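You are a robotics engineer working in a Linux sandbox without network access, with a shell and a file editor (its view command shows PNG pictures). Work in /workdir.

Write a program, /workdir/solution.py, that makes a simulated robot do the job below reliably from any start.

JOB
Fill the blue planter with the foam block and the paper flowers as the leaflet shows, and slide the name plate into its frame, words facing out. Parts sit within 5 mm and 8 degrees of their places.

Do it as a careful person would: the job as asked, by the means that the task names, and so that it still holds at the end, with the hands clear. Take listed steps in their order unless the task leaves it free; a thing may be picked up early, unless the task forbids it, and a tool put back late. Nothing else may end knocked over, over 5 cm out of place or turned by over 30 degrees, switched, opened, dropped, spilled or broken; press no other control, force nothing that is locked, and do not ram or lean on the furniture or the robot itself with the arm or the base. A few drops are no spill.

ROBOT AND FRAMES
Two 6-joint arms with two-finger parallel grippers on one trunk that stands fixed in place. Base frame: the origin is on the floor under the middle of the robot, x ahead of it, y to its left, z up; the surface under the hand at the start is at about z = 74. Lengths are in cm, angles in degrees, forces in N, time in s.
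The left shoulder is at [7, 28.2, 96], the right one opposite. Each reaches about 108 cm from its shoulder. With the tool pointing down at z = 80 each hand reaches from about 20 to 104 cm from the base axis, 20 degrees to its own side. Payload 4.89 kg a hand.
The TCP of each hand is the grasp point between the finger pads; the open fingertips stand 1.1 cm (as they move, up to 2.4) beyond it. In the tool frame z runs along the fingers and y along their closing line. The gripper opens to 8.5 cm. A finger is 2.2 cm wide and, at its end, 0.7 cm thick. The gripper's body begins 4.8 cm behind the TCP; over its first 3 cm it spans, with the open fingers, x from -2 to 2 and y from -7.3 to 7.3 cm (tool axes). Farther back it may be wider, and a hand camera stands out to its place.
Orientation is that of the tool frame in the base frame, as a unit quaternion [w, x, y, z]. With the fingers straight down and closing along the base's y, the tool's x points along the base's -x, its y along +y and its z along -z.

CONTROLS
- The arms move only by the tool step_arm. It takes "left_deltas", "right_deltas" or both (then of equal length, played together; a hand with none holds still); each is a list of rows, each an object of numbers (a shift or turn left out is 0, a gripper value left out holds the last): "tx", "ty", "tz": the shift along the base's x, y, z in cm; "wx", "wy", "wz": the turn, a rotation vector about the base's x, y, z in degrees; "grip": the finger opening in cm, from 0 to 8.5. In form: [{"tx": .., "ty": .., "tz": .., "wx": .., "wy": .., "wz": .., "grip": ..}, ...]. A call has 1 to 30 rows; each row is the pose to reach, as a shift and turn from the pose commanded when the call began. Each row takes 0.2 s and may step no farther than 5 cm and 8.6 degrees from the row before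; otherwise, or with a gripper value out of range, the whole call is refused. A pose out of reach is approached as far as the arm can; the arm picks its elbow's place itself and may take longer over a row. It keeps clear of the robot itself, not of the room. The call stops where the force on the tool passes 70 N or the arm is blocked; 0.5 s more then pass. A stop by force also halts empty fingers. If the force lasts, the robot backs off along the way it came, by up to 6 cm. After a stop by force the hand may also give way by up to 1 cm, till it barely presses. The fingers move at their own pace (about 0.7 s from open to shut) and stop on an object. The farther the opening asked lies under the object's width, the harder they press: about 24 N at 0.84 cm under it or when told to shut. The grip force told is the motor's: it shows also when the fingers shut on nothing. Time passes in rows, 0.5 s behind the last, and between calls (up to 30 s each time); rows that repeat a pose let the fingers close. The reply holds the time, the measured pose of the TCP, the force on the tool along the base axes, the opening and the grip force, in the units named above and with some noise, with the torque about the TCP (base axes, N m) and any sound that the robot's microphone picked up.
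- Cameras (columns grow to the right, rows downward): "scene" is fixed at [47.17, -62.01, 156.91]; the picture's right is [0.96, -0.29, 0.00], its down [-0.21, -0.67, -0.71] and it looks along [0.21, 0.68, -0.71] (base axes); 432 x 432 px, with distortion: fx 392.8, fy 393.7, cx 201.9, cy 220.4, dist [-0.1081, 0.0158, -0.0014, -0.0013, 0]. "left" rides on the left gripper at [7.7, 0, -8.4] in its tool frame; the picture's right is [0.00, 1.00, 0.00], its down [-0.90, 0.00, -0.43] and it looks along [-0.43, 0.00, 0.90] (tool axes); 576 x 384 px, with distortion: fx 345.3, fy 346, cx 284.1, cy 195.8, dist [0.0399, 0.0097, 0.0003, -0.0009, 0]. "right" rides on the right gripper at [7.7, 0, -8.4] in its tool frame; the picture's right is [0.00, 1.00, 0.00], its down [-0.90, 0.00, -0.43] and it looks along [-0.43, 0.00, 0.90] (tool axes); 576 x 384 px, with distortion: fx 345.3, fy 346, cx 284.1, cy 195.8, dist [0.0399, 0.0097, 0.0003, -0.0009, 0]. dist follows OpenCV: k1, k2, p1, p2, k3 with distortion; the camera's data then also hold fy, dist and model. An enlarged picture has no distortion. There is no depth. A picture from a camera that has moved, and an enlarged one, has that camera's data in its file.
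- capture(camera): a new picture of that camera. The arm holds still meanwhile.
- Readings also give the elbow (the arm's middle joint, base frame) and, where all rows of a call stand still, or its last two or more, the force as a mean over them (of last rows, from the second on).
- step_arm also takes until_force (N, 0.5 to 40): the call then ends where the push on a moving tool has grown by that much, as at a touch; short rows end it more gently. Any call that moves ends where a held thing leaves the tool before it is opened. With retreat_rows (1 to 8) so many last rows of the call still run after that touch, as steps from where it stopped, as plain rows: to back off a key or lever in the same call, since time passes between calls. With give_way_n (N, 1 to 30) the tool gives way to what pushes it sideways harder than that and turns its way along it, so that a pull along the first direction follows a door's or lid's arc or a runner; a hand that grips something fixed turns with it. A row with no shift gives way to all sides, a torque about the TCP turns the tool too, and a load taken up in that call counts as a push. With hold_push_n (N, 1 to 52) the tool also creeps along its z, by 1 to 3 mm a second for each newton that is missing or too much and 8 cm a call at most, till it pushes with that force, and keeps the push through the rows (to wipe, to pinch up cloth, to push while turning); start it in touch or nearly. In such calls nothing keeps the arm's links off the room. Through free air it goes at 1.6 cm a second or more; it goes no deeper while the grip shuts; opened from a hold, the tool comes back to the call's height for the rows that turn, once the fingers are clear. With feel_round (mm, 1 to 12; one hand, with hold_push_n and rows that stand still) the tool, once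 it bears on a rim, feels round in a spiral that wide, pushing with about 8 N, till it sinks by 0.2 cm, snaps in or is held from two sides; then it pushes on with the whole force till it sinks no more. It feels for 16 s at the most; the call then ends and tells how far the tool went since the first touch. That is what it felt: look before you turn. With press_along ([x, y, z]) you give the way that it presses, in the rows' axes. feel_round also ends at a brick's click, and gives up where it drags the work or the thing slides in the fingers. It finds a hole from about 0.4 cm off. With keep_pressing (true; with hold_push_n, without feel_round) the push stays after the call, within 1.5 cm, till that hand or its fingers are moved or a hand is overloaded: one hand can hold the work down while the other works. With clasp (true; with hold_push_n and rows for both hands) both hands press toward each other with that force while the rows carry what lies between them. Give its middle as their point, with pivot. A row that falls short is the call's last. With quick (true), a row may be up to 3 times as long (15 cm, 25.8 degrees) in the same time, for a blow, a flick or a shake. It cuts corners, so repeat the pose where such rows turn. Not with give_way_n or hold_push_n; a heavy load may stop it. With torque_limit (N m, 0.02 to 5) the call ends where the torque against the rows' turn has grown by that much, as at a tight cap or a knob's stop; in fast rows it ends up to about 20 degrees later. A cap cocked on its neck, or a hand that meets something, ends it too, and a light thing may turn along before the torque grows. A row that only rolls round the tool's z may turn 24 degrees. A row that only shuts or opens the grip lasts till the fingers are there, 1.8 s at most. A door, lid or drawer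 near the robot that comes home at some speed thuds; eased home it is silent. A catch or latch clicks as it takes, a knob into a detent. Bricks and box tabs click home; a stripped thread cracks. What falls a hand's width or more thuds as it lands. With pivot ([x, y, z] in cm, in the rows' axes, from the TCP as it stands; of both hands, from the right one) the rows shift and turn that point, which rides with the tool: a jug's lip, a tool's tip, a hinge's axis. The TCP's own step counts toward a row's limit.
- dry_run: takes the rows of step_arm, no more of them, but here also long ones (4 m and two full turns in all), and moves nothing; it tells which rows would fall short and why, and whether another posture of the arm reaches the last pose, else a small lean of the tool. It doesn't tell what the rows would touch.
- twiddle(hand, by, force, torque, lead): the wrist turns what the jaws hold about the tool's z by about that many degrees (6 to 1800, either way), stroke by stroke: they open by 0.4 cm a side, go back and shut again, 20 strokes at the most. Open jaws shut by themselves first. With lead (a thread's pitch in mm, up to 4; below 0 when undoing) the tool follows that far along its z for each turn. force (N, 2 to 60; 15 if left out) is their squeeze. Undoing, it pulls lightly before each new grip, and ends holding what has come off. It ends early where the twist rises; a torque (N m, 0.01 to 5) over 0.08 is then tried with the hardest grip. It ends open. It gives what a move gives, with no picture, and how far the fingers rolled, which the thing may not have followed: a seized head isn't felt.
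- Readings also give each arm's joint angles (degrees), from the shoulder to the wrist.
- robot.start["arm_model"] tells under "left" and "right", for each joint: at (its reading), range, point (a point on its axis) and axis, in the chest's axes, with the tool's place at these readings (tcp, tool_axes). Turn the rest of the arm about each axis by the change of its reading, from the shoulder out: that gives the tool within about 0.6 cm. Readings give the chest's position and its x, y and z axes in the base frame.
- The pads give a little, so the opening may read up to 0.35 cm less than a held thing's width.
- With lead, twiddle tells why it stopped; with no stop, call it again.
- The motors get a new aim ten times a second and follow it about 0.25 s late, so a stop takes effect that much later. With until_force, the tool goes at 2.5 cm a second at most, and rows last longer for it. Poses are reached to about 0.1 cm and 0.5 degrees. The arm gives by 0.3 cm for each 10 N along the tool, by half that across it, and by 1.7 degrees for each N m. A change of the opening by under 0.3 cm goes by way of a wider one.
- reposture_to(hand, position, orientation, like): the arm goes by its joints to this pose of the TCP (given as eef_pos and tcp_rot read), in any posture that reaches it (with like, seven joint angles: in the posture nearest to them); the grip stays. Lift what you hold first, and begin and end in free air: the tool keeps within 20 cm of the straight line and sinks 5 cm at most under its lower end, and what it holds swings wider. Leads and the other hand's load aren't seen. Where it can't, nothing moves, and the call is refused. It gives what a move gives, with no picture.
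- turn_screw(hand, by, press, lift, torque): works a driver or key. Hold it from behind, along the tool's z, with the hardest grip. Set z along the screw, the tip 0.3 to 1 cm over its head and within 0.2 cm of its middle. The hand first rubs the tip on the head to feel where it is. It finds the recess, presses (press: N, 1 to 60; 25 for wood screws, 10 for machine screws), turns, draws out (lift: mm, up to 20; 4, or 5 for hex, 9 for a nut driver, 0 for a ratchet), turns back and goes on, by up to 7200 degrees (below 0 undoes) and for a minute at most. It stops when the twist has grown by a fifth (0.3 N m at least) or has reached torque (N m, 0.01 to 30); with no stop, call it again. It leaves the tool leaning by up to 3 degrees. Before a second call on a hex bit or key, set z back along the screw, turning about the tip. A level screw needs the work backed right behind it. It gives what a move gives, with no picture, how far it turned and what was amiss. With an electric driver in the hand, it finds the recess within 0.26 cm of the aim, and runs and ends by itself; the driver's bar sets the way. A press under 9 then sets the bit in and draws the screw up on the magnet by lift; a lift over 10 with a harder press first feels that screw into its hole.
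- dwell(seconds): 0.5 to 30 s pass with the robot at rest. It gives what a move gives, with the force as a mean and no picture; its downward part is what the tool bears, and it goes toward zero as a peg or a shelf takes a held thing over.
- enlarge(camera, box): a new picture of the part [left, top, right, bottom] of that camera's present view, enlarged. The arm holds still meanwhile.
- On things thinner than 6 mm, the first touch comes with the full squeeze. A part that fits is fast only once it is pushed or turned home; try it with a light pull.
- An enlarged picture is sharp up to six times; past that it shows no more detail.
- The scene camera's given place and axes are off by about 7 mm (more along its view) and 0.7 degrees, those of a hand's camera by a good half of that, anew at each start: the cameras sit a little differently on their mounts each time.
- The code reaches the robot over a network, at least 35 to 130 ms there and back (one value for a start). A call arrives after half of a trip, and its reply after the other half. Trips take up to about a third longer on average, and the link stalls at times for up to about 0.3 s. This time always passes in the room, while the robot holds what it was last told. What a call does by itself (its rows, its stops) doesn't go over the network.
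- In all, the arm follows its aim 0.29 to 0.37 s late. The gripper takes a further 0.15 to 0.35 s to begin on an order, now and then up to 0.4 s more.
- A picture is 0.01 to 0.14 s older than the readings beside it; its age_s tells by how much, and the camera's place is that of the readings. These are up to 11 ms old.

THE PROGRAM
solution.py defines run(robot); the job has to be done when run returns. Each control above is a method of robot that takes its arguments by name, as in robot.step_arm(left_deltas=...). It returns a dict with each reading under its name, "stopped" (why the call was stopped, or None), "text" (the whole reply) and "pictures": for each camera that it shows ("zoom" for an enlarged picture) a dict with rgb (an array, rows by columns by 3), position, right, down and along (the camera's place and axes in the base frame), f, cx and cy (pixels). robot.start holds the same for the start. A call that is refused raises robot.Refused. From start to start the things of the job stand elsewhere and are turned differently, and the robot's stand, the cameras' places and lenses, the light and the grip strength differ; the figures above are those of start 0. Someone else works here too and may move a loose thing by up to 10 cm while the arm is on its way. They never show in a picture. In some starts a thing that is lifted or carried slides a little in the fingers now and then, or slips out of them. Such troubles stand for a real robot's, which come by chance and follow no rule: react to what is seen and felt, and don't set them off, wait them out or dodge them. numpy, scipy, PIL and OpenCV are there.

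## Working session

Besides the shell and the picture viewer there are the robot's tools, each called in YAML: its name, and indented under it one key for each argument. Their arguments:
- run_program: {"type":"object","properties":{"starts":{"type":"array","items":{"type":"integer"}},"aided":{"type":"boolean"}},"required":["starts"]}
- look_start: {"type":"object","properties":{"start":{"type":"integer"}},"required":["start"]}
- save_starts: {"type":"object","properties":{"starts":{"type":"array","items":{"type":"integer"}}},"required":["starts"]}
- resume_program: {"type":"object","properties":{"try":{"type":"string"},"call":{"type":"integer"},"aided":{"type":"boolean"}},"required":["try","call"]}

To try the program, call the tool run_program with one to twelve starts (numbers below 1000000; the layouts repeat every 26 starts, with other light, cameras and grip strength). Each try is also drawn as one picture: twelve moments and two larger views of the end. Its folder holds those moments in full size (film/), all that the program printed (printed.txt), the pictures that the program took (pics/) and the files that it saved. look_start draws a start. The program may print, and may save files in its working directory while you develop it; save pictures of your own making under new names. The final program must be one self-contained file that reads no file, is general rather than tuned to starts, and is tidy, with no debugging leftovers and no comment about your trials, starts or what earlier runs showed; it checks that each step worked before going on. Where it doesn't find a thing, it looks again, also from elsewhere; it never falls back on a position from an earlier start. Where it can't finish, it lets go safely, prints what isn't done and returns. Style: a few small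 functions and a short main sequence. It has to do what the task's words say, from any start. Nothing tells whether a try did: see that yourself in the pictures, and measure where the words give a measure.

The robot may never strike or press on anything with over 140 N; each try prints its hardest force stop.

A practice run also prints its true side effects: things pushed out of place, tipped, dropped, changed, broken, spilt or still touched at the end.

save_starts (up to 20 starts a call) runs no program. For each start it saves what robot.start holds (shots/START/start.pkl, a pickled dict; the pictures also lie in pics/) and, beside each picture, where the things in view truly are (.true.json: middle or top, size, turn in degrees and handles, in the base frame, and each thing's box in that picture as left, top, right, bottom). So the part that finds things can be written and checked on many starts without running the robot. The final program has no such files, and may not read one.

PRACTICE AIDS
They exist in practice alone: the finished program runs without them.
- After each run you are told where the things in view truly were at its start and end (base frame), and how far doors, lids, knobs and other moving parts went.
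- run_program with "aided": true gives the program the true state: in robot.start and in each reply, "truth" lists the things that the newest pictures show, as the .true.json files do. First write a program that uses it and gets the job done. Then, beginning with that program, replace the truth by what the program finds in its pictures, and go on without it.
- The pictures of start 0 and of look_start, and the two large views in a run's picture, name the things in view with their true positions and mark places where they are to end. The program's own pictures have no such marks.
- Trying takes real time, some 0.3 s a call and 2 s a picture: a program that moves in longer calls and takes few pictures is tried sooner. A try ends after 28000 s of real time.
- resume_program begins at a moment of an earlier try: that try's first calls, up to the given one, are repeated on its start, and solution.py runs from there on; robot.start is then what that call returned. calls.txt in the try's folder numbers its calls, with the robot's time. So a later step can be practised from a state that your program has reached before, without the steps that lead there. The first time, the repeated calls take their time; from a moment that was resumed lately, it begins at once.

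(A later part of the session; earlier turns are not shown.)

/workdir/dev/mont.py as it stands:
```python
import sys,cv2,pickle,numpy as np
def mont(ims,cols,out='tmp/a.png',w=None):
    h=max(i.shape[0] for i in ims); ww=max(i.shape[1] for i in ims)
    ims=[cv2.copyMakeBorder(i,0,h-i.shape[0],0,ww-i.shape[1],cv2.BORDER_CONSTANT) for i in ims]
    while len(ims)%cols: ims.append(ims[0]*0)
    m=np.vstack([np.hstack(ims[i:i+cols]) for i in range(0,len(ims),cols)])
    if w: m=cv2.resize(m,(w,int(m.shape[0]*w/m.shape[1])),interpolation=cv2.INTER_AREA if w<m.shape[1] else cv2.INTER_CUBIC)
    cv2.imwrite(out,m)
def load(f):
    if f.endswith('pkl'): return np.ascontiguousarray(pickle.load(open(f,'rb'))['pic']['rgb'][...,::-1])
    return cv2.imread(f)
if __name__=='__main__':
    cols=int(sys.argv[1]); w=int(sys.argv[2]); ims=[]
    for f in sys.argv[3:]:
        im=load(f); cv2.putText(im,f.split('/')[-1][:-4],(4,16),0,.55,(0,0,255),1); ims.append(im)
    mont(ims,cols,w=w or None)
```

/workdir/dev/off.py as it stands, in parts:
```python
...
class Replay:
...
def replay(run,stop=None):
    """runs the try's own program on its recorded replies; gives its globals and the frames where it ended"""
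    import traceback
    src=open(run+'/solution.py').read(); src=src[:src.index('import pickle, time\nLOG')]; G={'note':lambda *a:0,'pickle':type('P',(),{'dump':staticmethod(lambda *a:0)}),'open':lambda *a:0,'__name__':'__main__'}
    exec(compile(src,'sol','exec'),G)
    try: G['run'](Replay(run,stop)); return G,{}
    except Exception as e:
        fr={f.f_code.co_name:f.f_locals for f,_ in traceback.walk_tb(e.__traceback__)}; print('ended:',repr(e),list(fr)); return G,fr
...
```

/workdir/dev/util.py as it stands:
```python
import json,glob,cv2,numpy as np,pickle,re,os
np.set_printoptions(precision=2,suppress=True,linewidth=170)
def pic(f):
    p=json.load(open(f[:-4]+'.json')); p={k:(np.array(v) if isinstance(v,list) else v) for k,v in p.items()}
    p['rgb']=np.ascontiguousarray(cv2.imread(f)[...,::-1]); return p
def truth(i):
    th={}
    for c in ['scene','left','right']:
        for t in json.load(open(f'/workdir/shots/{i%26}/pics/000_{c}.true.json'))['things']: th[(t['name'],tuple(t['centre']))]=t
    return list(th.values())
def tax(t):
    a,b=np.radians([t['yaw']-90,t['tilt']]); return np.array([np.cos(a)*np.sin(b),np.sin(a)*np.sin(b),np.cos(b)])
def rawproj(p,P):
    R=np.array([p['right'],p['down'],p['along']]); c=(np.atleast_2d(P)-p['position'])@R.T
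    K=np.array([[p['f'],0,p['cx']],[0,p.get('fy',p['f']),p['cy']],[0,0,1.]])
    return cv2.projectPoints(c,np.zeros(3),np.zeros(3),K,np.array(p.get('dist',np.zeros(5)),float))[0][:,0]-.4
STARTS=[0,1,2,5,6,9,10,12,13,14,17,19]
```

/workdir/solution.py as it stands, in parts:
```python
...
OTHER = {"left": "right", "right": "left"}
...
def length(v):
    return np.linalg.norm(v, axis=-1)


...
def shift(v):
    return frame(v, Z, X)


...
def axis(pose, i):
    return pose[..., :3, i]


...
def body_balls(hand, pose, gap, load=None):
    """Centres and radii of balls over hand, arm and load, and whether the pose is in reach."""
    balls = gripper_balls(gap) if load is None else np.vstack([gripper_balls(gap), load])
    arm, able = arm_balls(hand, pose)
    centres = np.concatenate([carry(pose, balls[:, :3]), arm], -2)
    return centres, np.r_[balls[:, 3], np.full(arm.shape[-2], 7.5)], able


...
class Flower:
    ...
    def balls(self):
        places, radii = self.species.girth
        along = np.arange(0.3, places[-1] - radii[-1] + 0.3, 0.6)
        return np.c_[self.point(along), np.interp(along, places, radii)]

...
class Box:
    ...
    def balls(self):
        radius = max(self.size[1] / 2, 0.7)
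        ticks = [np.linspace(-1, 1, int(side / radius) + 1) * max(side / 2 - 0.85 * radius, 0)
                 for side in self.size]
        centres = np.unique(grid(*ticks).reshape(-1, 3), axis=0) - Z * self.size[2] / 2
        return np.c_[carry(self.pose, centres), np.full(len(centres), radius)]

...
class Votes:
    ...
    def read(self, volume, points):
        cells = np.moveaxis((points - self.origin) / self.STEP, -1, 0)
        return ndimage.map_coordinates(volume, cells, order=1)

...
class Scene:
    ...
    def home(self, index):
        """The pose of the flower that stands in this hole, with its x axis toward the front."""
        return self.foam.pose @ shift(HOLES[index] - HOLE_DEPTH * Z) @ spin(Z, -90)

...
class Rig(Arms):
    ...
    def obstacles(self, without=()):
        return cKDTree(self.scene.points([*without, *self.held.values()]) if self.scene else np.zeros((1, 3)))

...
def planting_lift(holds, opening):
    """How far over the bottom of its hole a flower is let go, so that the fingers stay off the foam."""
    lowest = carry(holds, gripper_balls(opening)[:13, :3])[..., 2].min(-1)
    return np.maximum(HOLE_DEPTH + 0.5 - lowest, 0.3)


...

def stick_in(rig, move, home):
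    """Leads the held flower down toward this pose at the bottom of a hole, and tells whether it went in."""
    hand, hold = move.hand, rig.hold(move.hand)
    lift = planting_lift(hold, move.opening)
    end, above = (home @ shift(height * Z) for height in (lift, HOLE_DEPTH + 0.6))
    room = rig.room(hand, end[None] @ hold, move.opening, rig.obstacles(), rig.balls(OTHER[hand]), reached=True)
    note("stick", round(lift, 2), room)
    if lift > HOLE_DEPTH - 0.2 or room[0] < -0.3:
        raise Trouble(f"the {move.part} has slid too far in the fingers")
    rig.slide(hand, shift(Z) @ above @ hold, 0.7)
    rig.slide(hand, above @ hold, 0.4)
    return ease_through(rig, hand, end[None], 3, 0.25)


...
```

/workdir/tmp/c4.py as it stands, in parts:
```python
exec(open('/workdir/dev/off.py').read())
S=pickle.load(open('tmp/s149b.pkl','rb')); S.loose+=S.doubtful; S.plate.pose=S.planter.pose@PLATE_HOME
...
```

run_program:
  starts: [169,175,174,159,176,158,168,179,161,165,170,173]

```text
start 169: the program ran to its end; ended at 1225 s after 415 calls; force stops 0; side effects: none; picture: runs/019_start169/film.png
truly, at the start (base frame, cm): blue planter middle [70.2, -7.0, 76.3], turned -74.0 degrees; dry foam block middle [56.6, -5.0, 76.6], turned 90.0 degrees; red crepe tulip middle [65.0, 5.3, 80.5], turned -144.0 degrees; yellow crepe tulip middle [82.4, -0.3, 75.2], turned 7.0 degrees; purple crepe tulip middle [78.1, 2.9, 75.2], turned -179.0 degrees; orange crepe tulip middle [82.5, 10.6, 75.2], turned -172.0 degrees; white crepe daisy middle [82.9, -16.3, 75.2], turned -15.0 degrees; pink crepe daisy middle [65.0, -42.6, 75.2], turned -170.0 degrees; white crepe daisy middle [95.1, -30.0, 75.2], turned -51.0 degrees; name plate middle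 [55.7, -24.3, 76.9], turned -101.0 degrees; slotted block middle [55.7, -24.3, 74.9], turned -101.0 degrees; stem block middle [70.3, 16.6, 76.2], turned -90.0 degrees; stem block middle [74.8, -30.0, 75.7], turned -90.0 degrees; brass bush middle [64.8, -51.0, 74.9], turned -90.0 degrees; black shafted roller middle [75.8, -50.5, 80.8], turned -90.0 degrees
truly, at the end (base frame, cm): blue planter middle [70.3, -7.1, 76.3], turned -74.0 degrees; dry foam block middle [70.7, -6.9, 77.4], turned -74.0 degrees; red crepe tulip middle [69.7, 1.0, 85.8], turned -31.0 degrees; yellow crepe tulip middle [71.2, -4.1, 85.8], turned 126.0 degrees; purple crepe tulip middle [72.5, -9.2, 85.8], turned 159.0 degrees; orange crepe tulip middle [74.2, -14.2, 85.8], turned 30.0 degrees; white crepe daisy middle [67.9, -2.1, 80.3], turned 126.0 degrees; pink crepe daisy middle [69.4, -7.2, 80.3], turned 85.0 degrees; white crepe daisy middle [70.9, -12.5, 80.3], turned 109.0 degrees; name plate middle [67.1, -8.0, 77.6], turned -74.0 degrees; brass bush middle [64.8, -51.0, 74.9], turned -90.0 degrees; brass bush middle [64.8, -57.0, 74.9], turned -90.0 degrees; slotted block middle [55.7, -24.3, 74.9], turned -101.0 degrees; black thumb nut middle [61.8, -67.0, 74.8], turned -90.0 degrees
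Looking again, because the fingers did not get the foam.
The planter is filled.

start 175: the program ran to its end; ended at 1359 s after 458 calls; force stops 0; side effects: none; picture: runs/019_start175/film.png
truly, at the start (base frame, cm): blue planter middle [83.8, -11.9, 76.3], turned 82.0 degrees; dry foam block middle [65.3, -11.5, 76.6], turned -88.0 degrees; red crepe tulip middle [90.2, -1.5, 75.2], turned 178.0 degrees; yellow crepe tulip middle [82.8, -19.0, 83.8], turned -124.0 degrees; purple crepe tulip middle [64.1, 12.6, 75.2], turned -157.0 degrees; orange crepe tulip middle [57.1, -13.5, 75.2], turned -19.0 degrees; white crepe daisy middle [83.7, -47.4, 75.2], turned -170.0 degrees; pink crepe daisy middle [73.6, -21.5, 75.2], turned -74.0 degrees; white crepe daisy middle [63.4, -47.1, 75.2], turned 156.0 degrees; name plate middle [63.0, -32.7, 76.9], turned -114.0 degrees; stem block middle [79.8, 13.4, 76.2], turned -86.0 degrees; slotted block middle [63.0, -32.7, 74.9], turned -114.0 degrees
truly, at the end (base frame, cm): blue planter middle [86.7, -7.1, 76.3], turned -98.0 degrees; dry foam block middle [87.1, -7.0, 77.4], turned -98.0 degrees; red crepe tulip middle [89.4, 0.6, 85.8], turned -98.0 degrees; yellow crepe tulip middle [88.7, -4.3, 85.8], turned 61.0 degrees; purple crepe tulip middle [88.1, -9.7, 85.8], turned 145.0 degrees; orange crepe tulip middle [87.2, -15.0, 85.8], turned 83.0 degrees; white crepe daisy middle [86.5, -1.5, 80.3], turned 82.0 degrees; pink crepe daisy middle [85.8, -6.9, 80.3], turned 65.0 degrees; white crepe daisy middle [85.0, -12.2, 80.4], turned 82.0 degrees; name plate middle [83.5, -6.7, 77.6], turned -98.0 degrees; slotted block middle [63.0, -32.7, 74.9], turned -114.0 degrees
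Looking again, because the fingers did not get the planter.
The planter is filled.

start 174: the program ran to its end; ended at 2087 s after 723 calls; force stops 0; side effects: none; picture: runs/019_start174/film.png
truly, at the start (base frame, cm): blue planter middle [75.4, 11.3, 76.3], turned -88.0 degrees; dry foam block middle [63.4, 6.8, 76.6], turned -95.0 degrees; red crepe tulip middle [61.9, 29.0, 75.2], turned 161.0 degrees; yellow crepe tulip middle [86.4, 11.2, 75.2], turned -158.0 degrees; purple crepe tulip middle [88.2, 35.8, 75.2], turned -179.0 degrees; orange crepe tulip middle [88.6, 14.3, 75.2], turned -170.0 degrees; white crepe daisy middle [65.0, -22.8, 75.2], turned 109.0 degrees; pink crepe daisy middle [89.6, -13.1, 75.2], turned -180.0 degrees; white crepe daisy middle [84.5, -0.7, 75.2], turned 72.0 degrees; name plate middle [68.1, -11.2, 76.9], turned -106.0 degrees; slotted block middle [68.1, -11.2, 74.9], turned -106.0 degrees; stem block middle [75.8, 32.0, 76.2], turned -90.0 degrees; stem block middle [83.0, -19.0, 75.7], turned -81.0 degrees; black shafted roller middle [80.8, -35.5, 80.8], turned -90.0 degrees; brass bush middle [69.8, -36.0, 74.9], turned -90.0 degrees; brass bush middle [69.8, -42.0, 74.9], turned -90.0 degrees
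truly, at the end (base frame, cm): blue planter middle [75.6, 10.8, 76.3], turned -88.0 degrees; dry foam block middle [75.9, 10.7, 77.4], turned -88.0 degrees; red crepe tulip middle [76.9, 18.9, 85.8], turned 95.0 degrees; yellow crepe tulip middle [77.0, 13.3, 85.8], turned 49.0 degrees; purple crepe tulip middle [77.0, 8.1, 85.8], turned -36.0 degrees; orange crepe tulip middle [77.5, 2.7, 85.8], turned -132.0 degrees; white crepe daisy middle [74.4, 16.1, 80.3], turned 104.0 degrees; pink crepe daisy middle [74.6, 10.7, 80.3], turned 88.0 degrees; white crepe daisy middle [74.8, 5.3, 80.3], turned -121.0 degrees; name plate middle [72.3, 10.7, 77.6], turned -88.0 degrees; black thumb nut middle [66.8, -52.0, 74.8], turned -90.0 degrees; black thumb nut middle [66.8, -59.0, 74.8], turned -90.0 degrees; brass bush middle [69.8, -42.0, 74.9], turned -90.0 degrees
Looking again, because the fingers did not get the pink daisy.
Looking again, because the purple tulip slipped out of the fingers.
Looking again, because there is no free way for the left arm.
Looking again, because there is no free way for the left arm.
Looking again, because there is no free way for the left arm.
Looking again, because the purple tulip slipped out of the fingers.
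Looking again, because the fingers did not get the purple tulip.
Looking again, because the purple tulip slipped out of the fingers.
The planter is filled.

start 159: the program ran to its end; ended at 1557 s after 551 calls; force stops 0; side effects: none; picture: runs/019_start159/film.png
truly, at the start (base frame, cm): blue planter middle [73.4, -6.5, 76.3], turned -90.0 degrees; dry foam block middle [62.8, -7.0, 76.6], turned 96.0 degrees; red crepe tulip middle [89.8, 17.0, 75.4], turned -145.0 degrees; yellow crepe tulip middle [79.2, -13.4, 75.2], turned -15.0 degrees; purple crepe tulip middle [85.8, 16.2, 75.2], turned -12.0 degrees; orange crepe tulip middle [56.4, 14.0, 75.2], turned 155.0 degrees; white crepe daisy middle [90.0, -43.9, 75.2], turned 76.0 degrees; pink crepe daisy middle [85.7, -26.3, 75.2], turned -11.0 degrees; white crepe daisy middle [66.9, -43.7, 75.2], turned -121.0 degrees; name plate middle [57.8, -28.1, 76.9], turned -95.0 degrees; stem block middle [70.8, 17.0, 76.2], turned -90.0 degrees; slotted block middle [57.8, -28.1, 74.9], turned -95.0 degrees; brass bush middle [64.8, -51.0, 74.9], turned -90.0 degrees; black shafted roller middle [75.8, -50.5, 80.8], turned -90.0 degrees; brass bush middle [64.8, -57.0, 74.9], turned -90.0 degrees; silver shafted roller middle [75.8, -57.5, 80.4], turned -90.0 degrees
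truly, at the end (base frame, cm): blue planter middle [73.7, -6.5, 76.3], turned -90.0 degrees; dry foam block middle [74.1, -6.4, 77.4], turned -90.0 degrees; red crepe tulip middle [75.3, 1.5, 85.8], turned -1.0 degrees; yellow crepe tulip middle [75.4, -3.5, 85.8], turned 49.0 degrees; purple crepe tulip middle [75.4, -9.3, 85.8], turned 66.0 degrees; orange crepe tulip middle [75.5, -14.3, 85.8], turned 55.0 degrees; white crepe daisy middle [72.8, -1.1, 80.3], turned 106.0 degrees; pink crepe daisy middle [72.8, -6.4, 80.3], turned 163.0 degrees; white crepe daisy middle [72.8, -11.8, 80.3], turned 69.0 degrees; name plate middle [70.4, -6.6, 77.6], turned -90.0 degrees; brass bush middle [64.8, -51.0, 74.9], turned -90.0 degrees; brass bush middle [64.8, -57.0, 74.9], turned -90.0 degrees; slotted block middle [57.8, -28.1, 74.9], turned -95.0 degrees; black thumb nut middle [61.8, -67.0, 74.8], turned -90.0 degrees
Looking again, because the orange tulip slipped out of the fingers.
Looking again, because the purple tulip slipped out of the fingers.
Looking again, because the pink daisy slipped out of the fingers.
The planter is filled.

start 176: the program ran to its end; ended at 1217 s after 414 calls; force stops 0; side effects: none; picture: runs/019_start176/film.png
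truly, at the start (base frame, cm): blue planter middle [65.7, -6.1, 76.3], turned -91.0 degrees; dry foam block middle [56.2, -4.0, 76.6], turned -97.0 degrees; red crepe tulip middle [78.9, -4.5, 75.2], turned -151.0 degrees; yellow crepe tulip middle [78.7, 5.9, 75.2], turned 28.0 degrees; purple crepe tulip middle [49.9, 8.4, 75.2], turned -19.0 degrees; orange crepe tulip middle [71.1, 0.6, 78.8], turned -1.0 degrees; white crepe daisy middle [67.2, -43.2, 75.2], turned -138.0 degrees; pink crepe daisy middle [81.0, -28.7, 75.2], turned 163.0 degrees; white crepe daisy middle [80.3, -18.5, 75.2], turned -110.0 degrees; name plate middle [53.7, -32.4, 76.9], turned -100.0 degrees; stem block middle [63.7, 17.5, 76.2], turned -99.0 degrees; slotted block middle [53.7, -32.4, 74.9], turned -100.0 degrees; stem block middle [69.8, -30.0, 75.7], turned -90.0 degrees; black shafted roller middle [70.8, -50.5, 80.8], turned -90.0 degrees; brass bush middle [59.8, -51.0, 74.9], turned -90.0 degrees; silver shafted roller middle [70.8, -57.5, 80.4], turned -90.0 degrees
truly, at the end (base frame, cm): blue planter middle [65.7, -6.6, 76.3], turned -91.0 degrees; dry foam block middle [66.1, -6.5, 77.4], turned -91.0 degrees; red crepe tulip middle [67.7, 1.7, 85.8], turned 81.0 degrees; yellow crepe tulip middle [67.5, -3.8, 85.8], turned 81.0 degrees; purple crepe tulip middle [67.4, -9.2, 85.8], turned 75.0 degrees; orange crepe tulip middle [67.4, -14.4, 85.8], turned 128.0 degrees; white crepe daisy middle [64.9, -1.1, 80.3], turned 62.0 degrees; pink crepe daisy middle [64.8, -6.5, 80.3], turned 87.0 degrees; white crepe daisy middle [64.8, -11.9, 80.3], turned 57.0 degrees; name plate middle [62.5, -6.5, 77.6], turned -91.0 degrees; brass bush middle [59.8, -51.0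, 74.9], turned -90.0 degrees; slotted block middle [53.6, -32.4, 74.9], turned -100.0 degrees; brass bush middle [59.8, -57.0, 74.9], turned -90.0 degrees; black thumb nut middle [56.8, -67.0, 74.8], turned -90.0 degrees; black shafted roller middle [70.8, -50.5, 80.8], turned -90.0 degrees; silver shafted roller middle [70.8, -57.5, 80.4], turned -90.0 degrees
Looking again, because the foam is not seen to sit in its place.
The planter is filled.

start 158: the program ran to its end; ended at 1392 s after 491 calls; force stops 0; side effects: none; picture: runs/019_start158/film.png
truly, at the start (base frame, cm): blue planter middle [70.0, -9.2, 76.3], turned 57.0 degrees; dry foam block middle [54.6, -16.0, 76.6], turned 95.0 degrees; red crepe tulip middle [77.9, 7.0, 75.2], turned 19.0 degrees; yellow crepe tulip middle [48.1, 0.5, 75.0], turned 128.0 degrees; purple crepe tulip middle [59.8, 20.2, 75.2], turned 104.0 degrees; orange crepe tulip middle [57.6, -4.1, 75.2], turned 9.0 degrees; white crepe daisy middle [82.4, -49.4, 75.2], turned 98.0 degrees; pink crepe daisy middle [83.6, -38.2, 75.2], turned -47.0 degrees; white crepe daisy middle [53.4, -42.9, 75.2], turned -78.0 degrees; name plate middle [54.8, -33.5, 76.9], turned -90.0 degrees; slotted block middle [54.8, -33.5, 74.9], turned -90.0 degrees; stem block middle [65.8, 12.0, 76.2], turned -90.0 degrees; stem block middle [69.8, -35.0, 75.7], turned -90.0 degrees; brass bush middle [59.8, -56.0, 74.9], turned -90.0 degrees; black shafted roller middle [70.8, -55.5, 80.8], turned -90.0 degrees; brass bush middle [59.8, -62.0, 74.9], turned -90.0 degrees
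truly, at the end (base frame, cm): blue planter middle [69.8, -9.6, 76.3], turned -122.0 degrees; dry foam block middle [70.1, -9.7, 77.4], turned -123.0 degrees; red crepe tulip middle [75.8, -3.7, 85.8], turned 69.0 degrees; yellow crepe tulip middle [72.5, -8.4, 85.8], turned 18.0 degrees; purple crepe tulip middle [69.8, -12.9, 85.8], turned 110.0 degrees; orange crepe tulip middle [66.8, -17.2, 85.8], turned 27.0 degrees; white crepe daisy middle [66.1, -13.6, 80.3], turned 76.0 degrees; pink crepe daisy middle [69.0, -9.0, 80.3], turned 88.0 degrees; white crepe daisy middle [71.9, -4.5, 80.3], turned -154.0 degrees; name plate middle [66.9, -7.8, 77.6], turned -123.0 degrees; slotted block middle [54.8, -33.5, 74.9], turned -90.0 degrees; brass bush middle [59.8, -56.0, 74.9], turned -90.0 degrees; brass bush middle [59.8, -62.0, 74.9], turned -90.0 degrees; black shafted roller middle [70.8, -55.5, 80.8], turned -90.0 degrees; black thumb nut middle [56.8, -72.0, 74.8], turned -90.0 degrees; silver shafted roller middle [70.8, -62.5, 80.4], turned -90.0 degrees
Looking again, because the white daisy has slid too far in the fingers.
The planter is filled.

start 168: the program ran to its end; ended at 1437 s after 522 calls; force stops 0; side effects: none; picture: runs/019_start168/film.png
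truly, at the start (base frame, cm): blue planter middle [76.9, -9.3, 76.3], turned -39.0 degrees; dry foam block middle [59.1, -6.7, 76.6], turned -86.0 degrees; red crepe tulip middle [59.7, 14.3, 75.2], turned 9.0 degrees; yellow crepe tulip middle [69.8, 11.3, 80.3], turned 4.0 degrees; purple crepe tulip middle [80.7, 15.4, 75.2], turned -13.0 degrees; orange crepe tulip middle [84.2, 22.9, 75.0], turned 8.0 degrees; white crepe daisy middle [59.2, -38.8, 75.2], turned -70.0 degrees; pink crepe daisy middle [86.4, -29.1, 75.2], turned -96.0 degrees; white crepe daisy middle [80.6, -37.1, 75.2], turned -57.0 degrees; name plate middle [56.8, -24.5, 76.9], turned -73.0 degrees; stem block middle [70.8, 17.0, 76.2], turned -90.0 degrees; brass bush middle [64.8, -51.0, 74.9], turned -90.0 degrees; slotted block middle [56.8, -24.5, 74.9], turned -73.0 degrees; black shafted roller middle [75.8, -50.5, 80.8], turned -90.0 degrees; stem block middle [73.0, -28.5, 75.7], turned -96.0 degrees; brass bush middle [64.8, -57.0, 74.9], turned -90.0 degrees
truly, at the end (base frame, cm): blue planter middle [76.9, -9.4, 76.3], turned -39.0 degrees; dry foam block middle [77.1, -9.2, 77.4], turned -39.0 degrees; red crepe tulip middle [71.6, -2.9, 85.8], turned 105.0 degrees; yellow crepe tulip middle [75.8, -6.5, 85.8], turned 88.0 degrees; purple crepe tulip middle [79.8, -9.7, 85.8], turned 178.0 degrees; orange crepe tulip middle [84.1, -13.1, 85.8], turned 128.0 degrees; white crepe daisy middle [72.1, -6.8, 80.3], turned 119.0 degrees; pink crepe daisy middle [76.3, -10.2, 80.3], turned 163.0 degrees; white crepe daisy middle [80.5, -13.6, 80.4], turned 172.0 degrees; name plate middle [74.9, -11.9, 77.6], turned -39.0 degrees; brass bush middle [64.8, -51.0, 74.9],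 turned -90.0 degrees; brass bush middle [64.8, -57.0, 74.9], turned -90.0 degrees; black thumb nut middle [61.8, -67.0, 74.8], turned -90.0 degrees; slotted block middle [56.8, -24.5, 74.9], turned -73.0 degrees
Looking again, because the white daisy does not go in.
The planter is filled.

start 179: the program ran to its end; ended at 2156 s after 738 calls; force stops 0; side effects: none; picture: runs/019_start179/film.png
truly, at the start (base frame, cm): blue planter middle [80.6, 1.1, 76.3], turned -122.0 degrees; dry foam block middle [64.6, 3.4, 76.6], turned -88.0 degrees; red crepe tulip middle [75.6, 18.3, 75.2], turned -73.0 degrees; yellow crepe tulip middle [89.1, 24.7, 75.2], turned -176.0 degrees; purple crepe tulip middle [57.8, 0.0, 75.2], turned 177.0 degrees; orange crepe tulip middle [75.8, 17.8, 76.4], turned -107.0 degrees; white crepe daisy middle [100.3, -24.5, 75.2], turned -31.0 degrees; pink crepe daisy middle [69.1, -30.5, 75.2], turned -4.0 degrees; white crepe daisy middle [60.5, -31.4, 75.2], turned 9.0 degrees; name plate middle [61.6, -17.4, 76.9], turned -92.0 degrees; black shafted roller middle [80.8, -40.5, 80.8], turned -90.0 degrees; silver shafted roller middle [80.8, -47.5, 80.4], turned -90.0 degrees; brass bush middle [69.8, -41.0, 74.9], turned -90.0 degrees; brass bush middle [69.8, -47.0, 74.9], turned -90.0 degrees; roller block middle [80.8, -44.0, 75.3], turned -90.0 degrees; black thumb nut middle [66.8, -57.0, 74.8], turned -90.0 degrees
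truly, at the end (base frame, cm): blue planter middle [80.7, 0.2, 76.3], turned -123.0 degrees; dry foam block middle [81.0, -0.1, 77.4], turned -123.0 degrees; red crepe tulip middle [86.7, 6.1, 85.8], turned 62.0 degrees; yellow crepe tulip middle [83.7, 1.2, 85.8], turned -180.0 degrees; purple crepe tulip middle [80.8, -2.9, 85.8], turned 54.0 degrees; orange crepe tulip middle [77.6, -7.8, 85.8], turned -137.0 degrees; white crepe daisy middle [76.9, -3.9, 80.4], turned 65.0 degrees; pink crepe daisy middle [80.0, 0.6, 80.3], turned 74.0 degrees; white crepe daisy middle [82.9, 5.1, 80.3], turned 86.0 degrees; name plate middle [78.0, 1.9, 77.6], turned -124.0 degrees; black thumb nut middle [66.8, -57.0, 74.8], turned -90.0 degrees; brass bush middle [69.8, -47.0, 74.9], turned -90.0 degrees; brass bush middle [69.8, -41.0, 74.9], turned -90.0 degrees
Looking again, because the red tulip has slid too far in the fingers.
Looking again, because the yellow tulip slipped out of the fingers.
Looking again, because the yellow tulip slipped out of the fingers.
Looking again, because the yellow tulip has slid too far in the fingers.
Looking again, because the pink daisy has slid too far in the fingers.
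The planter is filled.

start 161: the program ran to its end; ended at 2816 s after 926 calls; force stops 0; side effects: none; picture: runs/019_start161/film.png
truly, at the start (base frame, cm): blue planter middle [74.3, -9.0, 76.3], turned 91.0 degrees; dry foam block middle [64.8, -7.9, 76.6], turned -93.0 degrees; red crepe tulip middle [93.2, 11.7, 76.6], turned 47.0 degrees; yellow crepe tulip middle [86.1, -1.5, 75.2], turned -26.0 degrees; purple crepe tulip middle [92.7, 15.7, 75.2], turned -33.0 degrees; orange crepe tulip middle [66.4, 7.9, 75.2], turned 79.0 degrees; white crepe daisy middle [70.2, -42.6, 75.2], turned 85.0 degrees; pink crepe daisy middle [91.7, -44.5, 75.2], turned 167.0 degrees; white crepe daisy middle [88.2, -17.1, 75.2], turned 84.0 degrees; name plate middle [63.4, -29.3, 76.9], turned -109.0 degrees; slotted block middle [63.4, -29.3, 74.9], turned -109.0 degrees; black shafted roller middle [80.8, -50.5, 80.8], turned -90.0 degrees; stem block middle [79.8, -30.0, 75.7], turned -90.0 degrees; stem block middle [74.4, 17.3, 76.2], turned -89.0 degrees; brass bush middle [69.8, -51.0, 74.9], turned -90.0 degrees; silver shafted roller middle [80.8, -57.5, 80.4], turned -90.0 degrees
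truly, at the end (base frame, cm): blue planter middle [74.1, -9.4, 76.3], turned -88.0 degrees; dry foam block middle [74.4, -9.4, 77.4], turned -88.0 degrees; red crepe tulip middle [75.4, -1.4, 85.8], turned -75.0 degrees; yellow crepe tulip middle [75.5, -6.6, 85.8], turned 153.0 degrees; purple crepe tulip middle [75.6, -12.1, 85.8], turned 68.0 degrees; orange crepe tulip middle [76.1, -17.3, 85.8], turned 92.0 degrees; white crepe daisy middle [73.3, -14.8, 80.3], turned 113.0 degrees; pink crepe daisy middle [73.1, -9.4, 80.3], turned 75.0 degrees; white crepe daisy middle [73.0, -4.0, 80.4], turned 72.0 degrees; name plate middle [70.9, -9.5, 77.6], turned -89.0 degrees; brass bush middle [69.8, -51.0, 74.9], turned -90.0 degrees; slotted block middle [63.5, -29.3, 74.9], turned -109.0 degrees
Looking again, because the red tulip has slid too far in the fingers.
Looking again, because the red tulip has slid too far in the fingers.
Looking again, because the yellow tulip slipped out of the fingers.
Looking again, because the purple tulip has slid too far in the fingers.
Looking again, because the purple tulip has slid too far in the fingers.
Looking again, because the purple tulip has slid too far in the fingers.
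Looking again, because there is no free way for the left arm.
Looking again, because there is no free way for the left arm.
The planter is filled.

start 165: the program ran to its end; ended at 1280 s after 436 calls; force stops 0; side effects: none; picture: runs/019_start165/film.png
truly, at the start (base frame, cm): blue planter middle [70.5, -9.3, 76.3], turned 83.0 degrees; dry foam block middle [49.4, -15.8, 76.6], turned -92.0 degrees; red crepe tulip middle [52.3, 15.6, 75.2], turned -21.0 degrees; yellow crepe tulip middle [70.7, 21.8, 75.2], turned -79.0 degrees; purple crepe tulip middle [75.0, 5.8, 75.2], turned -164.0 degrees; orange crepe tulip middle [77.8, 13.5, 75.2], turned -159.0 degrees; white crepe daisy middle [57.1, -10.2, 75.2], turned 115.0 degrees; pink crepe daisy middle [59.7, -49.2, 75.2], turned -150.0 degrees; white crepe daisy middle [47.8, -35.4, 75.2], turned 152.0 degrees; name plate middle [58.9, -31.8, 76.9], turned -89.0 degrees; stem block middle [65.8, 12.0, 76.2], turned -90.0 degrees; slotted block middle [58.9, -31.8, 74.9], turned -89.0 degrees; stem block middle [69.8, -35.0, 75.7], turned -90.0 degrees
truly, at the end (base frame, cm): blue planter middle [70.1, -9.6, 76.3], turned -97.0 degrees; dry foam block middle [70.5, -9.7, 77.4], turned -97.0 degrees; red crepe tulip middle [72.6, -1.9, 85.8], turned 98.0 degrees; yellow crepe tulip middle [71.9, -7.0, 85.8], turned 35.0 degrees; purple crepe tulip middle [71.5, -12.4, 85.8], turned -81.0 degrees; orange crepe tulip middle [70.8, -17.8, 85.8], turned -85.0 degrees; white crepe daisy middle [68.5, -14.9, 80.3], turned 86.0 degrees; pink crepe daisy middle [69.2, -9.5, 80.3], turned 63.0 degrees; white crepe daisy middle [69.8, -4.2, 80.3], turned 89.0 degrees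; name plate middle [66.9, -9.3, 77.6], turned -97.0 degrees; brass bush middle [59.8, -56.0, 74.9], turned -90.0 degrees; brass bush middle [59.8, -62.0, 74.9], turned -90.0 degrees; slotted block middle [59.0, -31.8, 74.9], turned -89.0 degrees; black shafted roller middle [70.8, -55.5, 80.8], turned -90.0 degrees; black thumb nut middle [56.8, -72.0, 74.8], turned -90.0 degrees; silver shafted roller middle [70.8, -62.5, 80.4], turned -90.0 degrees
Looking again, because the name plate is not to be seen.
The planter is filled.

start 170: the program ran to its end; ended at 1426 s after 475 calls; force stops 0; side effects: none; picture: runs/019_start170/film.png
truly, at the start (base frame, cm): blue planter middle [68.2, -7.8, 76.3], turned -104.0 degrees; dry foam block middle [50.4, -7.7, 76.6], turned -92.0 degrees; red crepe tulip middle [74.7, 17.3, 75.2], turned 168.0 degrees; yellow crepe tulip middle [73.8, 18.1, 76.6], turned -174.0 degrees; purple crepe tulip middle [41.4, -4.7, 75.2], turned -8.0 degrees; orange crepe tulip middle [55.2, 9.9, 75.2], turned 90.0 degrees; white crepe daisy middle [65.3, -42.8, 75.2], turned -112.0 degrees; pink crepe daisy middle [57.9, -16.4, 75.2], turned -104.0 degrees; white crepe daisy middle [77.8, -28.8, 75.2], turned -28.0 degrees; name plate middle [53.3, -26.5, 76.9], turned -84.0 degrees; black shafted roller middle [65.8, -50.5, 80.8], turned -90.0 degrees; silver shafted roller middle [65.8, -57.5, 80.4], turned -90.0 degrees; stem block middle [65.2, 19.6, 76.2], turned -90.0 degrees; roller block middle [65.8, -54.0, 75.3], turned -90.0 degrees; brass bush middle [54.8, -51.0, 74.9], turned -90.0 degrees; brass bush middle [54.8, -57.0, 74.9], turned -90.0 degrees
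truly, at the end (base frame, cm): blue planter middle [68.4, -8.2, 76.3], turned -104.0 degrees; dry foam block middle [68.8, -8.3, 77.4], turned -104.0 degrees; red crepe tulip middle [71.9, -1.0, 85.8], turned 118.0 degrees; yellow crepe tulip middle [70.7, -6.0, 85.8], turned -89.0 degrees; purple crepe tulip middle [69.4, -11.0, 85.8], turned 77.0 degrees; orange crepe tulip middle [68.0, -16.3, 85.8], turned 71.0 degrees; white crepe daisy middle [66.2, -13.3, 80.3], turned 99.0 degrees; pink crepe daisy middle [67.5, -8.0, 80.3], turned 78.0 degrees; white crepe daisy middle [68.8, -2.8, 80.3], turned 75.0 degrees; name plate middle [65.2, -7.4, 77.6], turned -104.0 degrees; brass bush middle [54.8, -51.0, 74.9], turned -90.0 degrees; brass bush middle [54.8, -57.0, 74.9], turned -90.0 degrees; black shafted roller middle [65.8, -50.5, 80.8], turned -90.0 degrees; silver shafted roller middle [65.8, -57.5, 80.4], turned -90.0 degrees; black thumb nut middle [51.8, -67.0, 74.8], turned -90.0 degrees; slotted block middle [53.3, -26.5, 74.9], turned -84.0 degrees
Looking again, because the fingers did not get the red tulip.
Looking again, because the foam is not seen to sit in its place.
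The planter is filled.

start 173: the program ran to its end; ended at 2010 s after 680 calls; force stops 0; side effects: none; picture: runs/019_start173/film.png
truly, at the start (base frame, cm): blue planter middle [73.4, -6.5, 76.3], turned -90.0 degrees; dry foam block middle [62.3, -1.6, 76.6], turned -73.0 degrees; red crepe tulip middle [68.9, 3.7, 80.5], turned 64.0 degrees; yellow crepe tulip middle [53.2, 19.3, 75.2], turned -173.0 degrees; purple crepe tulip middle [82.1, 25.4, 75.0], turned 40.0 degrees; orange crepe tulip middle [80.7, 15.1, 75.2], turned 2.0 degrees; white crepe daisy middle [85.1, 3.4, 75.2], turned -94.0 degrees; pink crepe daisy middle [85.2, -17.7, 75.2], turned -165.0 degrees; white crepe daisy middle [64.6, -39.8, 75.2], turned 59.0 degrees; name plate middle [59.8, -28.5, 76.9], turned -90.0 degrees; stem block middle [70.8, 17.0, 76.2], turned -90.0 degrees; slotted block middle [59.8, -28.5, 74.9], turned -90.0 degrees
truly, at the end (base frame, cm): blue planter middle [73.7, -6.8, 76.3], turned -90.0 degrees; dry foam block middle [74.1, -6.7, 77.4], turned -90.0 degrees; red crepe tulip middle [75.2, 1.5, 85.8], turned 77.0 degrees; yellow crepe tulip middle [75.6, -3.8, 85.8], turned -132.0 degrees; purple crepe tulip middle [75.6, -9.3, 85.8], turned 62.0 degrees; orange crepe tulip middle [75.6, -15.0, 85.8], turned 44.0 degrees; white crepe daisy middle [72.9, -12.2, 80.3], turned 44.0 degrees; pink crepe daisy middle [72.8, -6.7, 80.3], turned 88.0 degrees; white crepe daisy middle [72.8, -1.4, 80.3], turned 67.0 degrees; name plate middle [70.5, -6.9, 77.6], turned -90.0 degrees; brass bush middle [64.8, -51.0, 74.9], turned -90.0 degrees; brass bush middle [64.8, -57.0, 74.9], turned -90.0 degrees; slotted block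 middle [59.8, -28.5, 74.9], turned -90.0 degrees; black thumb nut middle [61.8, -67.0, 74.8], turned -90.0 degrees
Looking again, because the yellow tulip slipped out of the fingers.
Looking again, because the orange tulip slipped out of the fingers.
Looking again, because the orange tulip has slid too far in the fingers.
Looking again, because the orange tulip slipped out of the fingers.
Looking again, because the orange tulip slipped out of the fingers.
The planter is filled.
```

```bash
cd /workdir
for s in 158 179 161 173; do echo == $s; grep -B7 "slid too far" runs/019_start$s/log.txt | grep -v "measure foam" | cut -c1-190; done; echo; cat runs/019_*/log.txt | grep " stick " | awk '{print $3,$4,$5}' | tr -d '[]' | awk '{printf "%s/%s ",$1,$2}'
```

```text
== 158
[302] measure white daisy 38 moved [-0.37  0.11 -0.51  2.03  0.39  0.03] at [64.74 -3.45 83.17]
[302] stick 2.15 [0.27]
[305]   robot: stopped in row 2 (right hand): the force on the tool changed by as much as was asked; the commanded pose now lies on the row's line, as far along as the tool got ["stopped in 
[305] ease False 7 [-0.07  0.05  2.01] [0.0, 0.0, 1.5]
[311] measure white daisy 27 moved [-0.14 -0.09  1.19  5.53 13.4   0.37] at [64.64 -3.4  84.42]
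[311] stick 3.33 [0.08]
[311] TROUBLE the white daisy has slid too far in the fingers
== 179
[158] measure red tulip 25 moved [ 0.6   0.14  0.42  2.7  -2.44 -0.17] at [79.38  9.33 82.54]
[158] stick 0.62 [0.42]
[161]   robot: stopped in row 4 (right hand): the force on the tool changed by as much as was asked; the commanded pose now lies on the row's line, as far along as the tool got ["stopped in 
[161] ease False 12 [-0.02 -0.04  2.85] [1.0, 0.1, 1.1]
[167] measure red tulip 54 moved [ 0.18 -0.12 -0.3  -2.89 -7.65 -0.48] at [79.11  9.5  82.25]
[167] stick 0.36 [-2.2]
[167] TROUBLE the red tulip has slid too far in the fingers
--
[373] gap 0.6 [ 0.   -0.07  0.06]
[380] pick yellow tulip left 0.37 tool z [-0.22 -0.36 -0.91] grasp [1.89 0.   5.59] [-0.86  0.   -0.52]
[382] measure yellow tulip 55 moved [ 0.    0.05 -0.05  0.72 -0.   -0.  ] at [64.51 -4.07 74.32]
[386] gap 0.6 [ 0.07  0.04 -0.03]
[393] measure yellow tulip 55 moved [ 0.38  0.03 -0.03 -0.31 -4.74 -0.08] at [77.26  5.95 82.15]
[393] stick 0.3 [-1.29]
[393] TROUBLE the yellow tulip has slid too far in the fingers
--
[564] measure pink daisy 40 moved [-0.18 -0.75  0.54  3.94 -0.6   0.  ] at [73.52  2.93 84.09]
[564] stick 2.45 [0.33]
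[567]   robot: stopped in row 3 (right hand): the force on the tool changed by as much as was asked; the commanded pose now lies on the row's line, as far along as the tool got ["stopped in 
[567] ease False 6 [-0.03  0.05  1.33] [-0.1, -0.7, 0.6]
[573] measure pink daisy 32 moved [-0.99 -0.28  0.03 -8.73 11.79  0.71] at [74.82  2.92 84.29]
[573] stick 2.3 [-2.07]
[573] TROUBLE the pink daisy has slid too far in the fingers
== 161
[123] pick red tulip left -2.47 tool z [ 0.38 -0.34 -0.86] grasp [1.69 0.   5.35] [-0.91  0.   -0.41]
[127] measure red tulip 54 moved [ 0.   -0.04 -0.15 -0.22  0.    0.  ] at [100.05   5.64  77.79]
[131] gap 0.6 [0.02 0.09 0.02]
[139] measure red tulip 52 moved [ 0.3  -0.01  0.14  0.38 -5.44 -0.09] at [67.95 -1.48 81.54]
[139] stick 0.42 [-1.27]
[139] TROUBLE the red tulip has slid too far in the fingers
--
[194] undone ['red tulip', 'yellow tulip', 'purple tulip', 'orange tulip', 'white daisy', 'pink daisy', 'white daisy']
[194] pick red tulip left -2.47 tool z [ 0.37 -0.34 -0.86] grasp [1.69 0.   5.35] [-0.91  0.   -0.41]
[198] measure red tulip 53 moved [-0.   -0.05 -0.16 -0.22 -0.   -0.  ] at [99.85  5.77 77.76]
[202] gap 0.58 [-0.   -0.02 -0.05]
[209] measure red tulip 50 moved [ 0.27 -0.    0.19 -0.1  -4.75 -0.04] at [68.07 -1.43 81.52]
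[209] stick 0.48 [-0.92]
[209] TROUBLE the red tulip has slid too far in the fingers
--
[347] undone ['yellow tulip', 'purple tulip', 'orange tulip', 'white daisy', 'pink daisy', 'white daisy']
[347] pick purple tulip left 0.52 tool z [ 0.14  0.27 -0.95] grasp [1.88 0.   5.43] [-0.91  0.   -0.41]
[353] measure purple tulip 54 moved [ 0.    0.   -0.05  0.2   0.   -0.  ] at [97.26 23.62 74.27]
[357] gap 0.58 [-0.02  0.06  0.02]
[364] measure purple tulip 50 moved [ 0.29 -0.01  0.12 -0.07 -4.3  -0.  ] at [ 68.36 -10.88  81.4 ]
[364] stick 0.35 [-1.52]
[364] TROUBLE the purple tulip has slid too far in the fingers
--
[420] undone ['yellow tulip', 'purple tulip', 'orange tulip', 'white daisy', 'pink daisy', 'white daisy']
[420] pick purple tulip left 0.53 tool z [ 0.15  0.27 -0.95] grasp [1.88 0.   5.43] [-0.91  0.   -0.41]
[426] measure purple tulip 53 moved [ 0.    0.04 -0.03  0.23 -0.   -0.  ] at [97.27 23.59 74.28]
[430] gap 0.6 [-0.    0.    0.02]
[438] measure purple tulip 54 moved [ 0.44 -0.03  0.08 -0.26 -6.01 -0.12] at [ 68.34 -10.99  81.38]
[438] stick 0.31 [-2.11]
[438] TROUBLE the purple tulip has slid too far in the fingers
--
[494] undone ['yellow tulip', 'purple tulip', 'orange tulip', 'white daisy', 'pink daisy', 'white daisy']
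[494] pick purple tulip left 0.53 tool z [ 0.14  0.28 -0.95] grasp [1.88 0.   5.43] [-0.91  0.   -0.41]
[500] measure purple tulip 53 moved [ 0.    0.02 -0.02  0.17  0.    0.  ] at [97.39 23.58 74.28]
[504] gap 0.6 [0.04 0.06 0.04]
[512] measure purple tulip 59 moved [ 0.46 -0.05 -0.37 -0.3  -6.24 -0.34] at [ 68.27 -10.84  80.9 ]
[512] stick 0.3 [-0.56]
[512] TROUBLE the purple tulip has slid too far in the fingers
== 173
[328] undone ['orange tulip', 'white daisy', 'pink daisy', 'white daisy']
[328] pick orange tulip right -0.27 tool z [-0.08  0.3  -0.95] grasp [1.88 0.   5.43] [-0.91  0.   -0.41]
[334] measure orange tulip 56 moved [ 0.   -0.02  0.02 -0.17 -0.   -0.  ] at [57.36  5.63 74.29]
[338] gap 0.61 [-0.03  0.07 -0.02]
[345] measure orange tulip 38 moved [ 0.29 -0.13  0.19 -4.94 -5.55  0.05] at [ 67.88 -14.83  81.5 ]
[345] stick 0.58 [-0.74]
[345] TROUBLE the orange tulip has slid too far in the fingers

0.3/0.53 0.3/0.7 0.3/0.75 0.3/0.67 0.3/0.64 2.02/0.39 2.65/0.36 2.15/0.27 3.33/0.08 2.09/0.45 1.59/0.47 1.79/0.51 0.35/0.28 0.37/0.47 0.3/0.71 0.3/0.61 0.44/0.5 1.59/0.51 1.78/0.48 1.35/0.54 0.42/-1.27 0.48/-0.92 0.44/0.53 0.35/-1.52 0.31/-2.11 0.3/-0.56 0.35/0.44 0.3/0.59 0.3/1.28 0.3/-0.02 1.56/0.53 1.51/0.51 1.49/0.52 0.3/0.57 0.3/0.53 0.3/0.68 0.3/0.65 1.39/0.5 1.54/0.52 1.57/0.5 0.3/0.21 0.36/0.5 0.3/0.59 0.34/0.49 1.47/0.51 1.15/0.45 0.83/0.52 0.78/0.39 1.35/0.08 0.81/0.4 1.98/0.53 2.0/0.53 2.35/0.51 0.3/0.43 0.3/0.32 0.36/0.52 0.3/0.56 1.51/0.54 1.45/0.53 1.44/0.52 0.3/0.55 0.3/0.56 0.3/0.52 0.3/0.57 1.98/0.5 1.97/0.51 1.55/0.54 0.36/0.52 0.3/0.54 0.3/0.85 0.58/-0.74 0.3/0.49 1.54/0.51 1.39/0.45 1.53/0.52 0.34/0.51 0.39/0.5 0.3/0.66 0.3/0.58 1.55/0.5 1.41/0.45 1.4/0.5 0.3/0.55 0.35/0.53 0.3/0.58 0.3/0.56 1.43/0.56 1.54/0.44 1.52/0.45 1.9/0.51 0.33/0.51 0.3/0.63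 0.33/0.5 0.3/0.75 1.48/0.52 1.66/0.52 1.6/0.52 0.62/0.42 0.36/-2.2 0.3/0.74 0.3/-1.29 0.35/0.51 0.33/0.51 0.3/0.55 1.72/0.52 2.45/0.33 2.3/-2.07 1.8/0.53 1.78/0.51 1.84/0.5 
```

```bash
cd /workdir; cat > tmp/c5.py <<'E'
exec(open('/workdir/dev/off.py').read())
np.set_printoptions(precision=2,suppress=True,linewidth=220)
from multiprocessing import Pool
def f(a):
    run,n=a; import types,traceback; out=[]
    src=open(run+'/solution.py').read(); src=src[:src.index('import pickle, time\nLOG')]
    M=types.ModuleType('sol'); sys.modules['sol']=M; G=M.__dict__; G.update(note=lambda *a:0,print=lambda *a:0)
    exec(compile(src,'sol','exec'),G); R=Replay(run,n+1); s=G['stick_in']
    def spy(rig,move,home):
        hand,hold=move.hand,rig.hold(move.hand); lift=planting_lift(hold,move.opening); P=home@shift(lift*Z)@hold
        c,r,able=body_balls(hand,P,move.opening); d,i=rig.obstacles().query(c); sp=d-1.1*r; o=rig.balls(OTHER[hand])
        so=(length(c[:,None]-o[:,:3])-r[:,None]-o[:,3]-1).min(1); st=c[:,2]-r-rig.scene.table+0.3
        if min(sp.min(),so.min(),st.min())<0: out.append(f'{run} {R.n} toolz {axis(P,2)} able {able} | obst {sp.min():.2f} ball {sp.argmin()}/{len(r)} r {r[sp.argmin()]} at {c[sp.argmin()]} pt {rig.obstacles().data[i[sp.argmin()]]} | other {so.min():.2f} ball {so.argmin()} | table {st.min():.2f} ball {st.argmin()}')
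        return s(rig,move,home)
    G['stick_in']=spy
    try: G['run'](R)
    except End as e: out.append(str(e))
    return out
with Pool(2) as p:
    for o in p.imap(f,[('runs/019_start161',512),('runs/019_start179',573),('runs/019_start173',345)]): print('\n'.join(o))
E
time python3 tmp/c5.py
```

```text
runs/019_start161 139 toolz [ 0.95  0.03 -0.32] able False | obst -1.27 ball 46/53 r 7.5 at [54.72 11.22 80.71] pt [57.62  9.62 74.57] | other 12.13 ball 40 | table -0.48 ball 44
runs/019_start161 209 toolz [ 0.94  0.03 -0.33] able False | obst -0.92 ball 46/53 r 7.5 at [54.74 11.41 81.08] pt [57.59  9.63 74.57] | other 11.93 ball 40 | table -0.11 ball 44
runs/019_start161 364 toolz [ 0.93 -0.14 -0.33] able False | obst -1.52 ball 45/53 r 7.5 at [52.35 -0.86 81.01] pt [54.   -1.   74.49] | other 11.72 ball 40 | table -0.18 ball 44
runs/019_start161 438 toolz [ 0.94 -0.14 -0.31] able False | obst -2.11 ball 45/53 r 7.5 at [52.37 -0.99 80.39] pt [54.   -1.5  74.49] | other 11.98 ball 40 | table -0.80 ball 44
runs/019_start161 512 toolz [ 0.94 -0.13 -0.3 ] able False | obst -0.14 ball 46/53 r 7.5 at [56.36  4.27 80.63] pt [57.88  9.41 74.53] | other 11.75 ball 40 | table -0.56 ball 44

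runs/019_start179 167 toolz [ 0.87 -0.34 -0.36] able False | obst -2.20 ball 44/53 r 7.5 at [58.7  12.14 82.9 ] pt [58.26  8.76 77.9 ] | other 7.55 ball 41 | table 1.67 ball 44
runs/019_start179 393 toolz [ 0.75 -0.49 -0.44] able True | obst -1.29 ball 44/53 r 7.5 at [59.37 15.74 84.56] pt [61.03 15.52 77.81] | other 10.61 ball 40 | table 3.33 ball 44
runs/019_start179 573 toolz [ 0.71 -0.23 -0.67] able True | obst 0.54 ball 12/53 r 0.0 at [79.11  1.6  80.5 ] pt [78.94  1.48 80.  ] | other -2.07 ball 41 | table 6.76 ball 12

runs/019_start173 345 toolz [ 0.95 -0.02 -0.32] able False | obst -0.74 ball 46/53 r 7.5 at [ 51.28 -27.81  80.66] pt [ 57.   -27.73  75.79] | other 9.53 ball 40 | table -0.53 ball 44

real	4m13.203s
user	6m42.928s
sys	0m1.201s
```

```bash
cd /workdir; for s in 174 161; do echo == $s; grep -B4 "no free way" runs/019_start$s/log.txt | grep -v "measure foam" | cut -c1-230; done; echo == 165; grep -B8 -A14 "TROUBLE" runs/019_start165/log.txt | cut -c1-170
```

```text
== 174
[252]   robot: stopped in row 6 (left hand): the force on the tool changed by as much as was asked; the commanded pose now lies on the row's line, as far along as the tool got ["stopped in row 6 (left hand): the force on the tool 
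[254] gap 0.58 [-0.05  0.01  0.17]
[257]   robot: stopped in row 11 (left hand): the held thing left the tool; the commanded pose is now the measured one ['heard: thud, thud', 'stopped in row 11 (left hand): the held thing left the tool; the commanded pose is now t
[257] TROUBLE the purple tulip slipped out of the fingers
[270] TROUBLE there is no free way for the left arm
[280] TROUBLE there is no free way for the left arm
[293] TROUBLE there is no free way for the left arm
== 161
[621] measure orange tulip 31 moved [-0.    0.   -0.03  0.34  1.3   0.  ] at [ 76.09 -17.44  76.77]
[621] pick yellow tulip left -1.08 tool z [-0.02 -0.01 -1.  ] grasp [1.85 0.   4.98] [-1.    0.   -0.09]
[626] measure yellow tulip 43 moved [ 0.   -0.02 -0.03 -0.26  0.   -0.  ] at [89.89  6.88 74.28]
[630] gap 0.57 [ 0.04  0.01 -0.01]
[631] TROUBLE there is no free way for the left arm
--
[684] undone ['yellow tulip', 'white daisy', 'pink daisy', 'white daisy']
[684] pick yellow tulip left -1.66 tool z [-0.02 -0.01 -1.  ] grasp [1.85 0.   4.98] [-1.    0.   -0.09]
[690] measure yellow tulip 54 moved [ 0.   -0.04 -0.01 -0.25 -0.   -0.  ] at [89.92  6.88 74.28]
[694] gap 0.54 [-0.  0.  0.]
[695] TROUBLE there is no free way for the left arm
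== 165
[63] measure purple tulip 25 moved [-0.    0.08 -0.08 -0.    0.   -0.  ] at [72.69 14.31 74.28]
[67] gap 4.46 [-0.03 -0.04  0.04]
[73] pick planter right 0.36 tool z [ 0.  0. -1.] grasp [ 0.    0.   -0.52] [ 0.  0. -1.]
[77] measure planter 90 moved [-0.02 -0.02  0.    0.    0.    0.02] at [70.14 -9.22 78.53]
[81] gap 6.82 [ 0.05  0.04 -0.06]
[93] measure plate 0 moved [0. 0. 0. 0. 0. 0.] at [ 70.   -54.    79.09]
[98] measure plate 0 moved [0. 0. 0. 0. 0. 0.] at [ 70.   -54.    79.09]
[102] measure plate 0 moved [-0. -0.  0. -0. -0.  0.] at [66.5  -8.78 79.72]
[102] TROUBLE the name plate is not to be seen
[140] best planter 875
[140] measure red tulip 0 moved [ 0. -0.  0.  0. -0.  0.] at [72.35 -1.26 76.73]
[140] measure yellow tulip 0 moved [ 0.    0.   -0.65 -0.08  4.51  0.  ] at [71.71 -6.62 76.08]
[140] measure purple tulip 0 moved [ 0. -0.  0.  0. -0.  0.] at [ 71.08 -11.98  76.72]
[140] measure orange tulip 0 moved [ 0.02  0.09 -1.29  6.91 14.22  0.49] at [ 70.42 -17.43  75.42]
[140] measure white daisy 0 moved [ 0.  0.  0.  0. -0.  0.] at [69.45 -3.64 76.73]
[140] measure pink daisy 0 moved [ 0. -0.  0.  0. -0.  0.] at [68.81 -9.   76.72]
[140] measure white daisy 0 moved [-0. -0.  0.  0. -0.  0.] at [ 68.18 -14.36  76.71]
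[140] best foam block 94
[140] doubtful
[140] scene 73.99 planter [70.1  -9.15 78.52] -96.7 foam [ 49.43 -15.78  79.17] []
[140] loose red tulip [52.4 15.6 75.2] purple tulip [ 87.8 -39.2  75.2] orange tulip [77.9 13.6 75.2] yellow tulip [70.7 21.8 75.2] white daisy [ 47.9 -35.3  75.3] white 
[140] undone ['name plate', 'foam block', 'red tulip', 'yellow tulip', 'purple tulip', 'orange tulip', 'white daisy', 'pink daisy', 'white daisy']
[145] measure plate 108 moved [ 0.28  0.48 -0.07  0.    0.   -2.22] at [ 58.99 -31.76  79.02]
```

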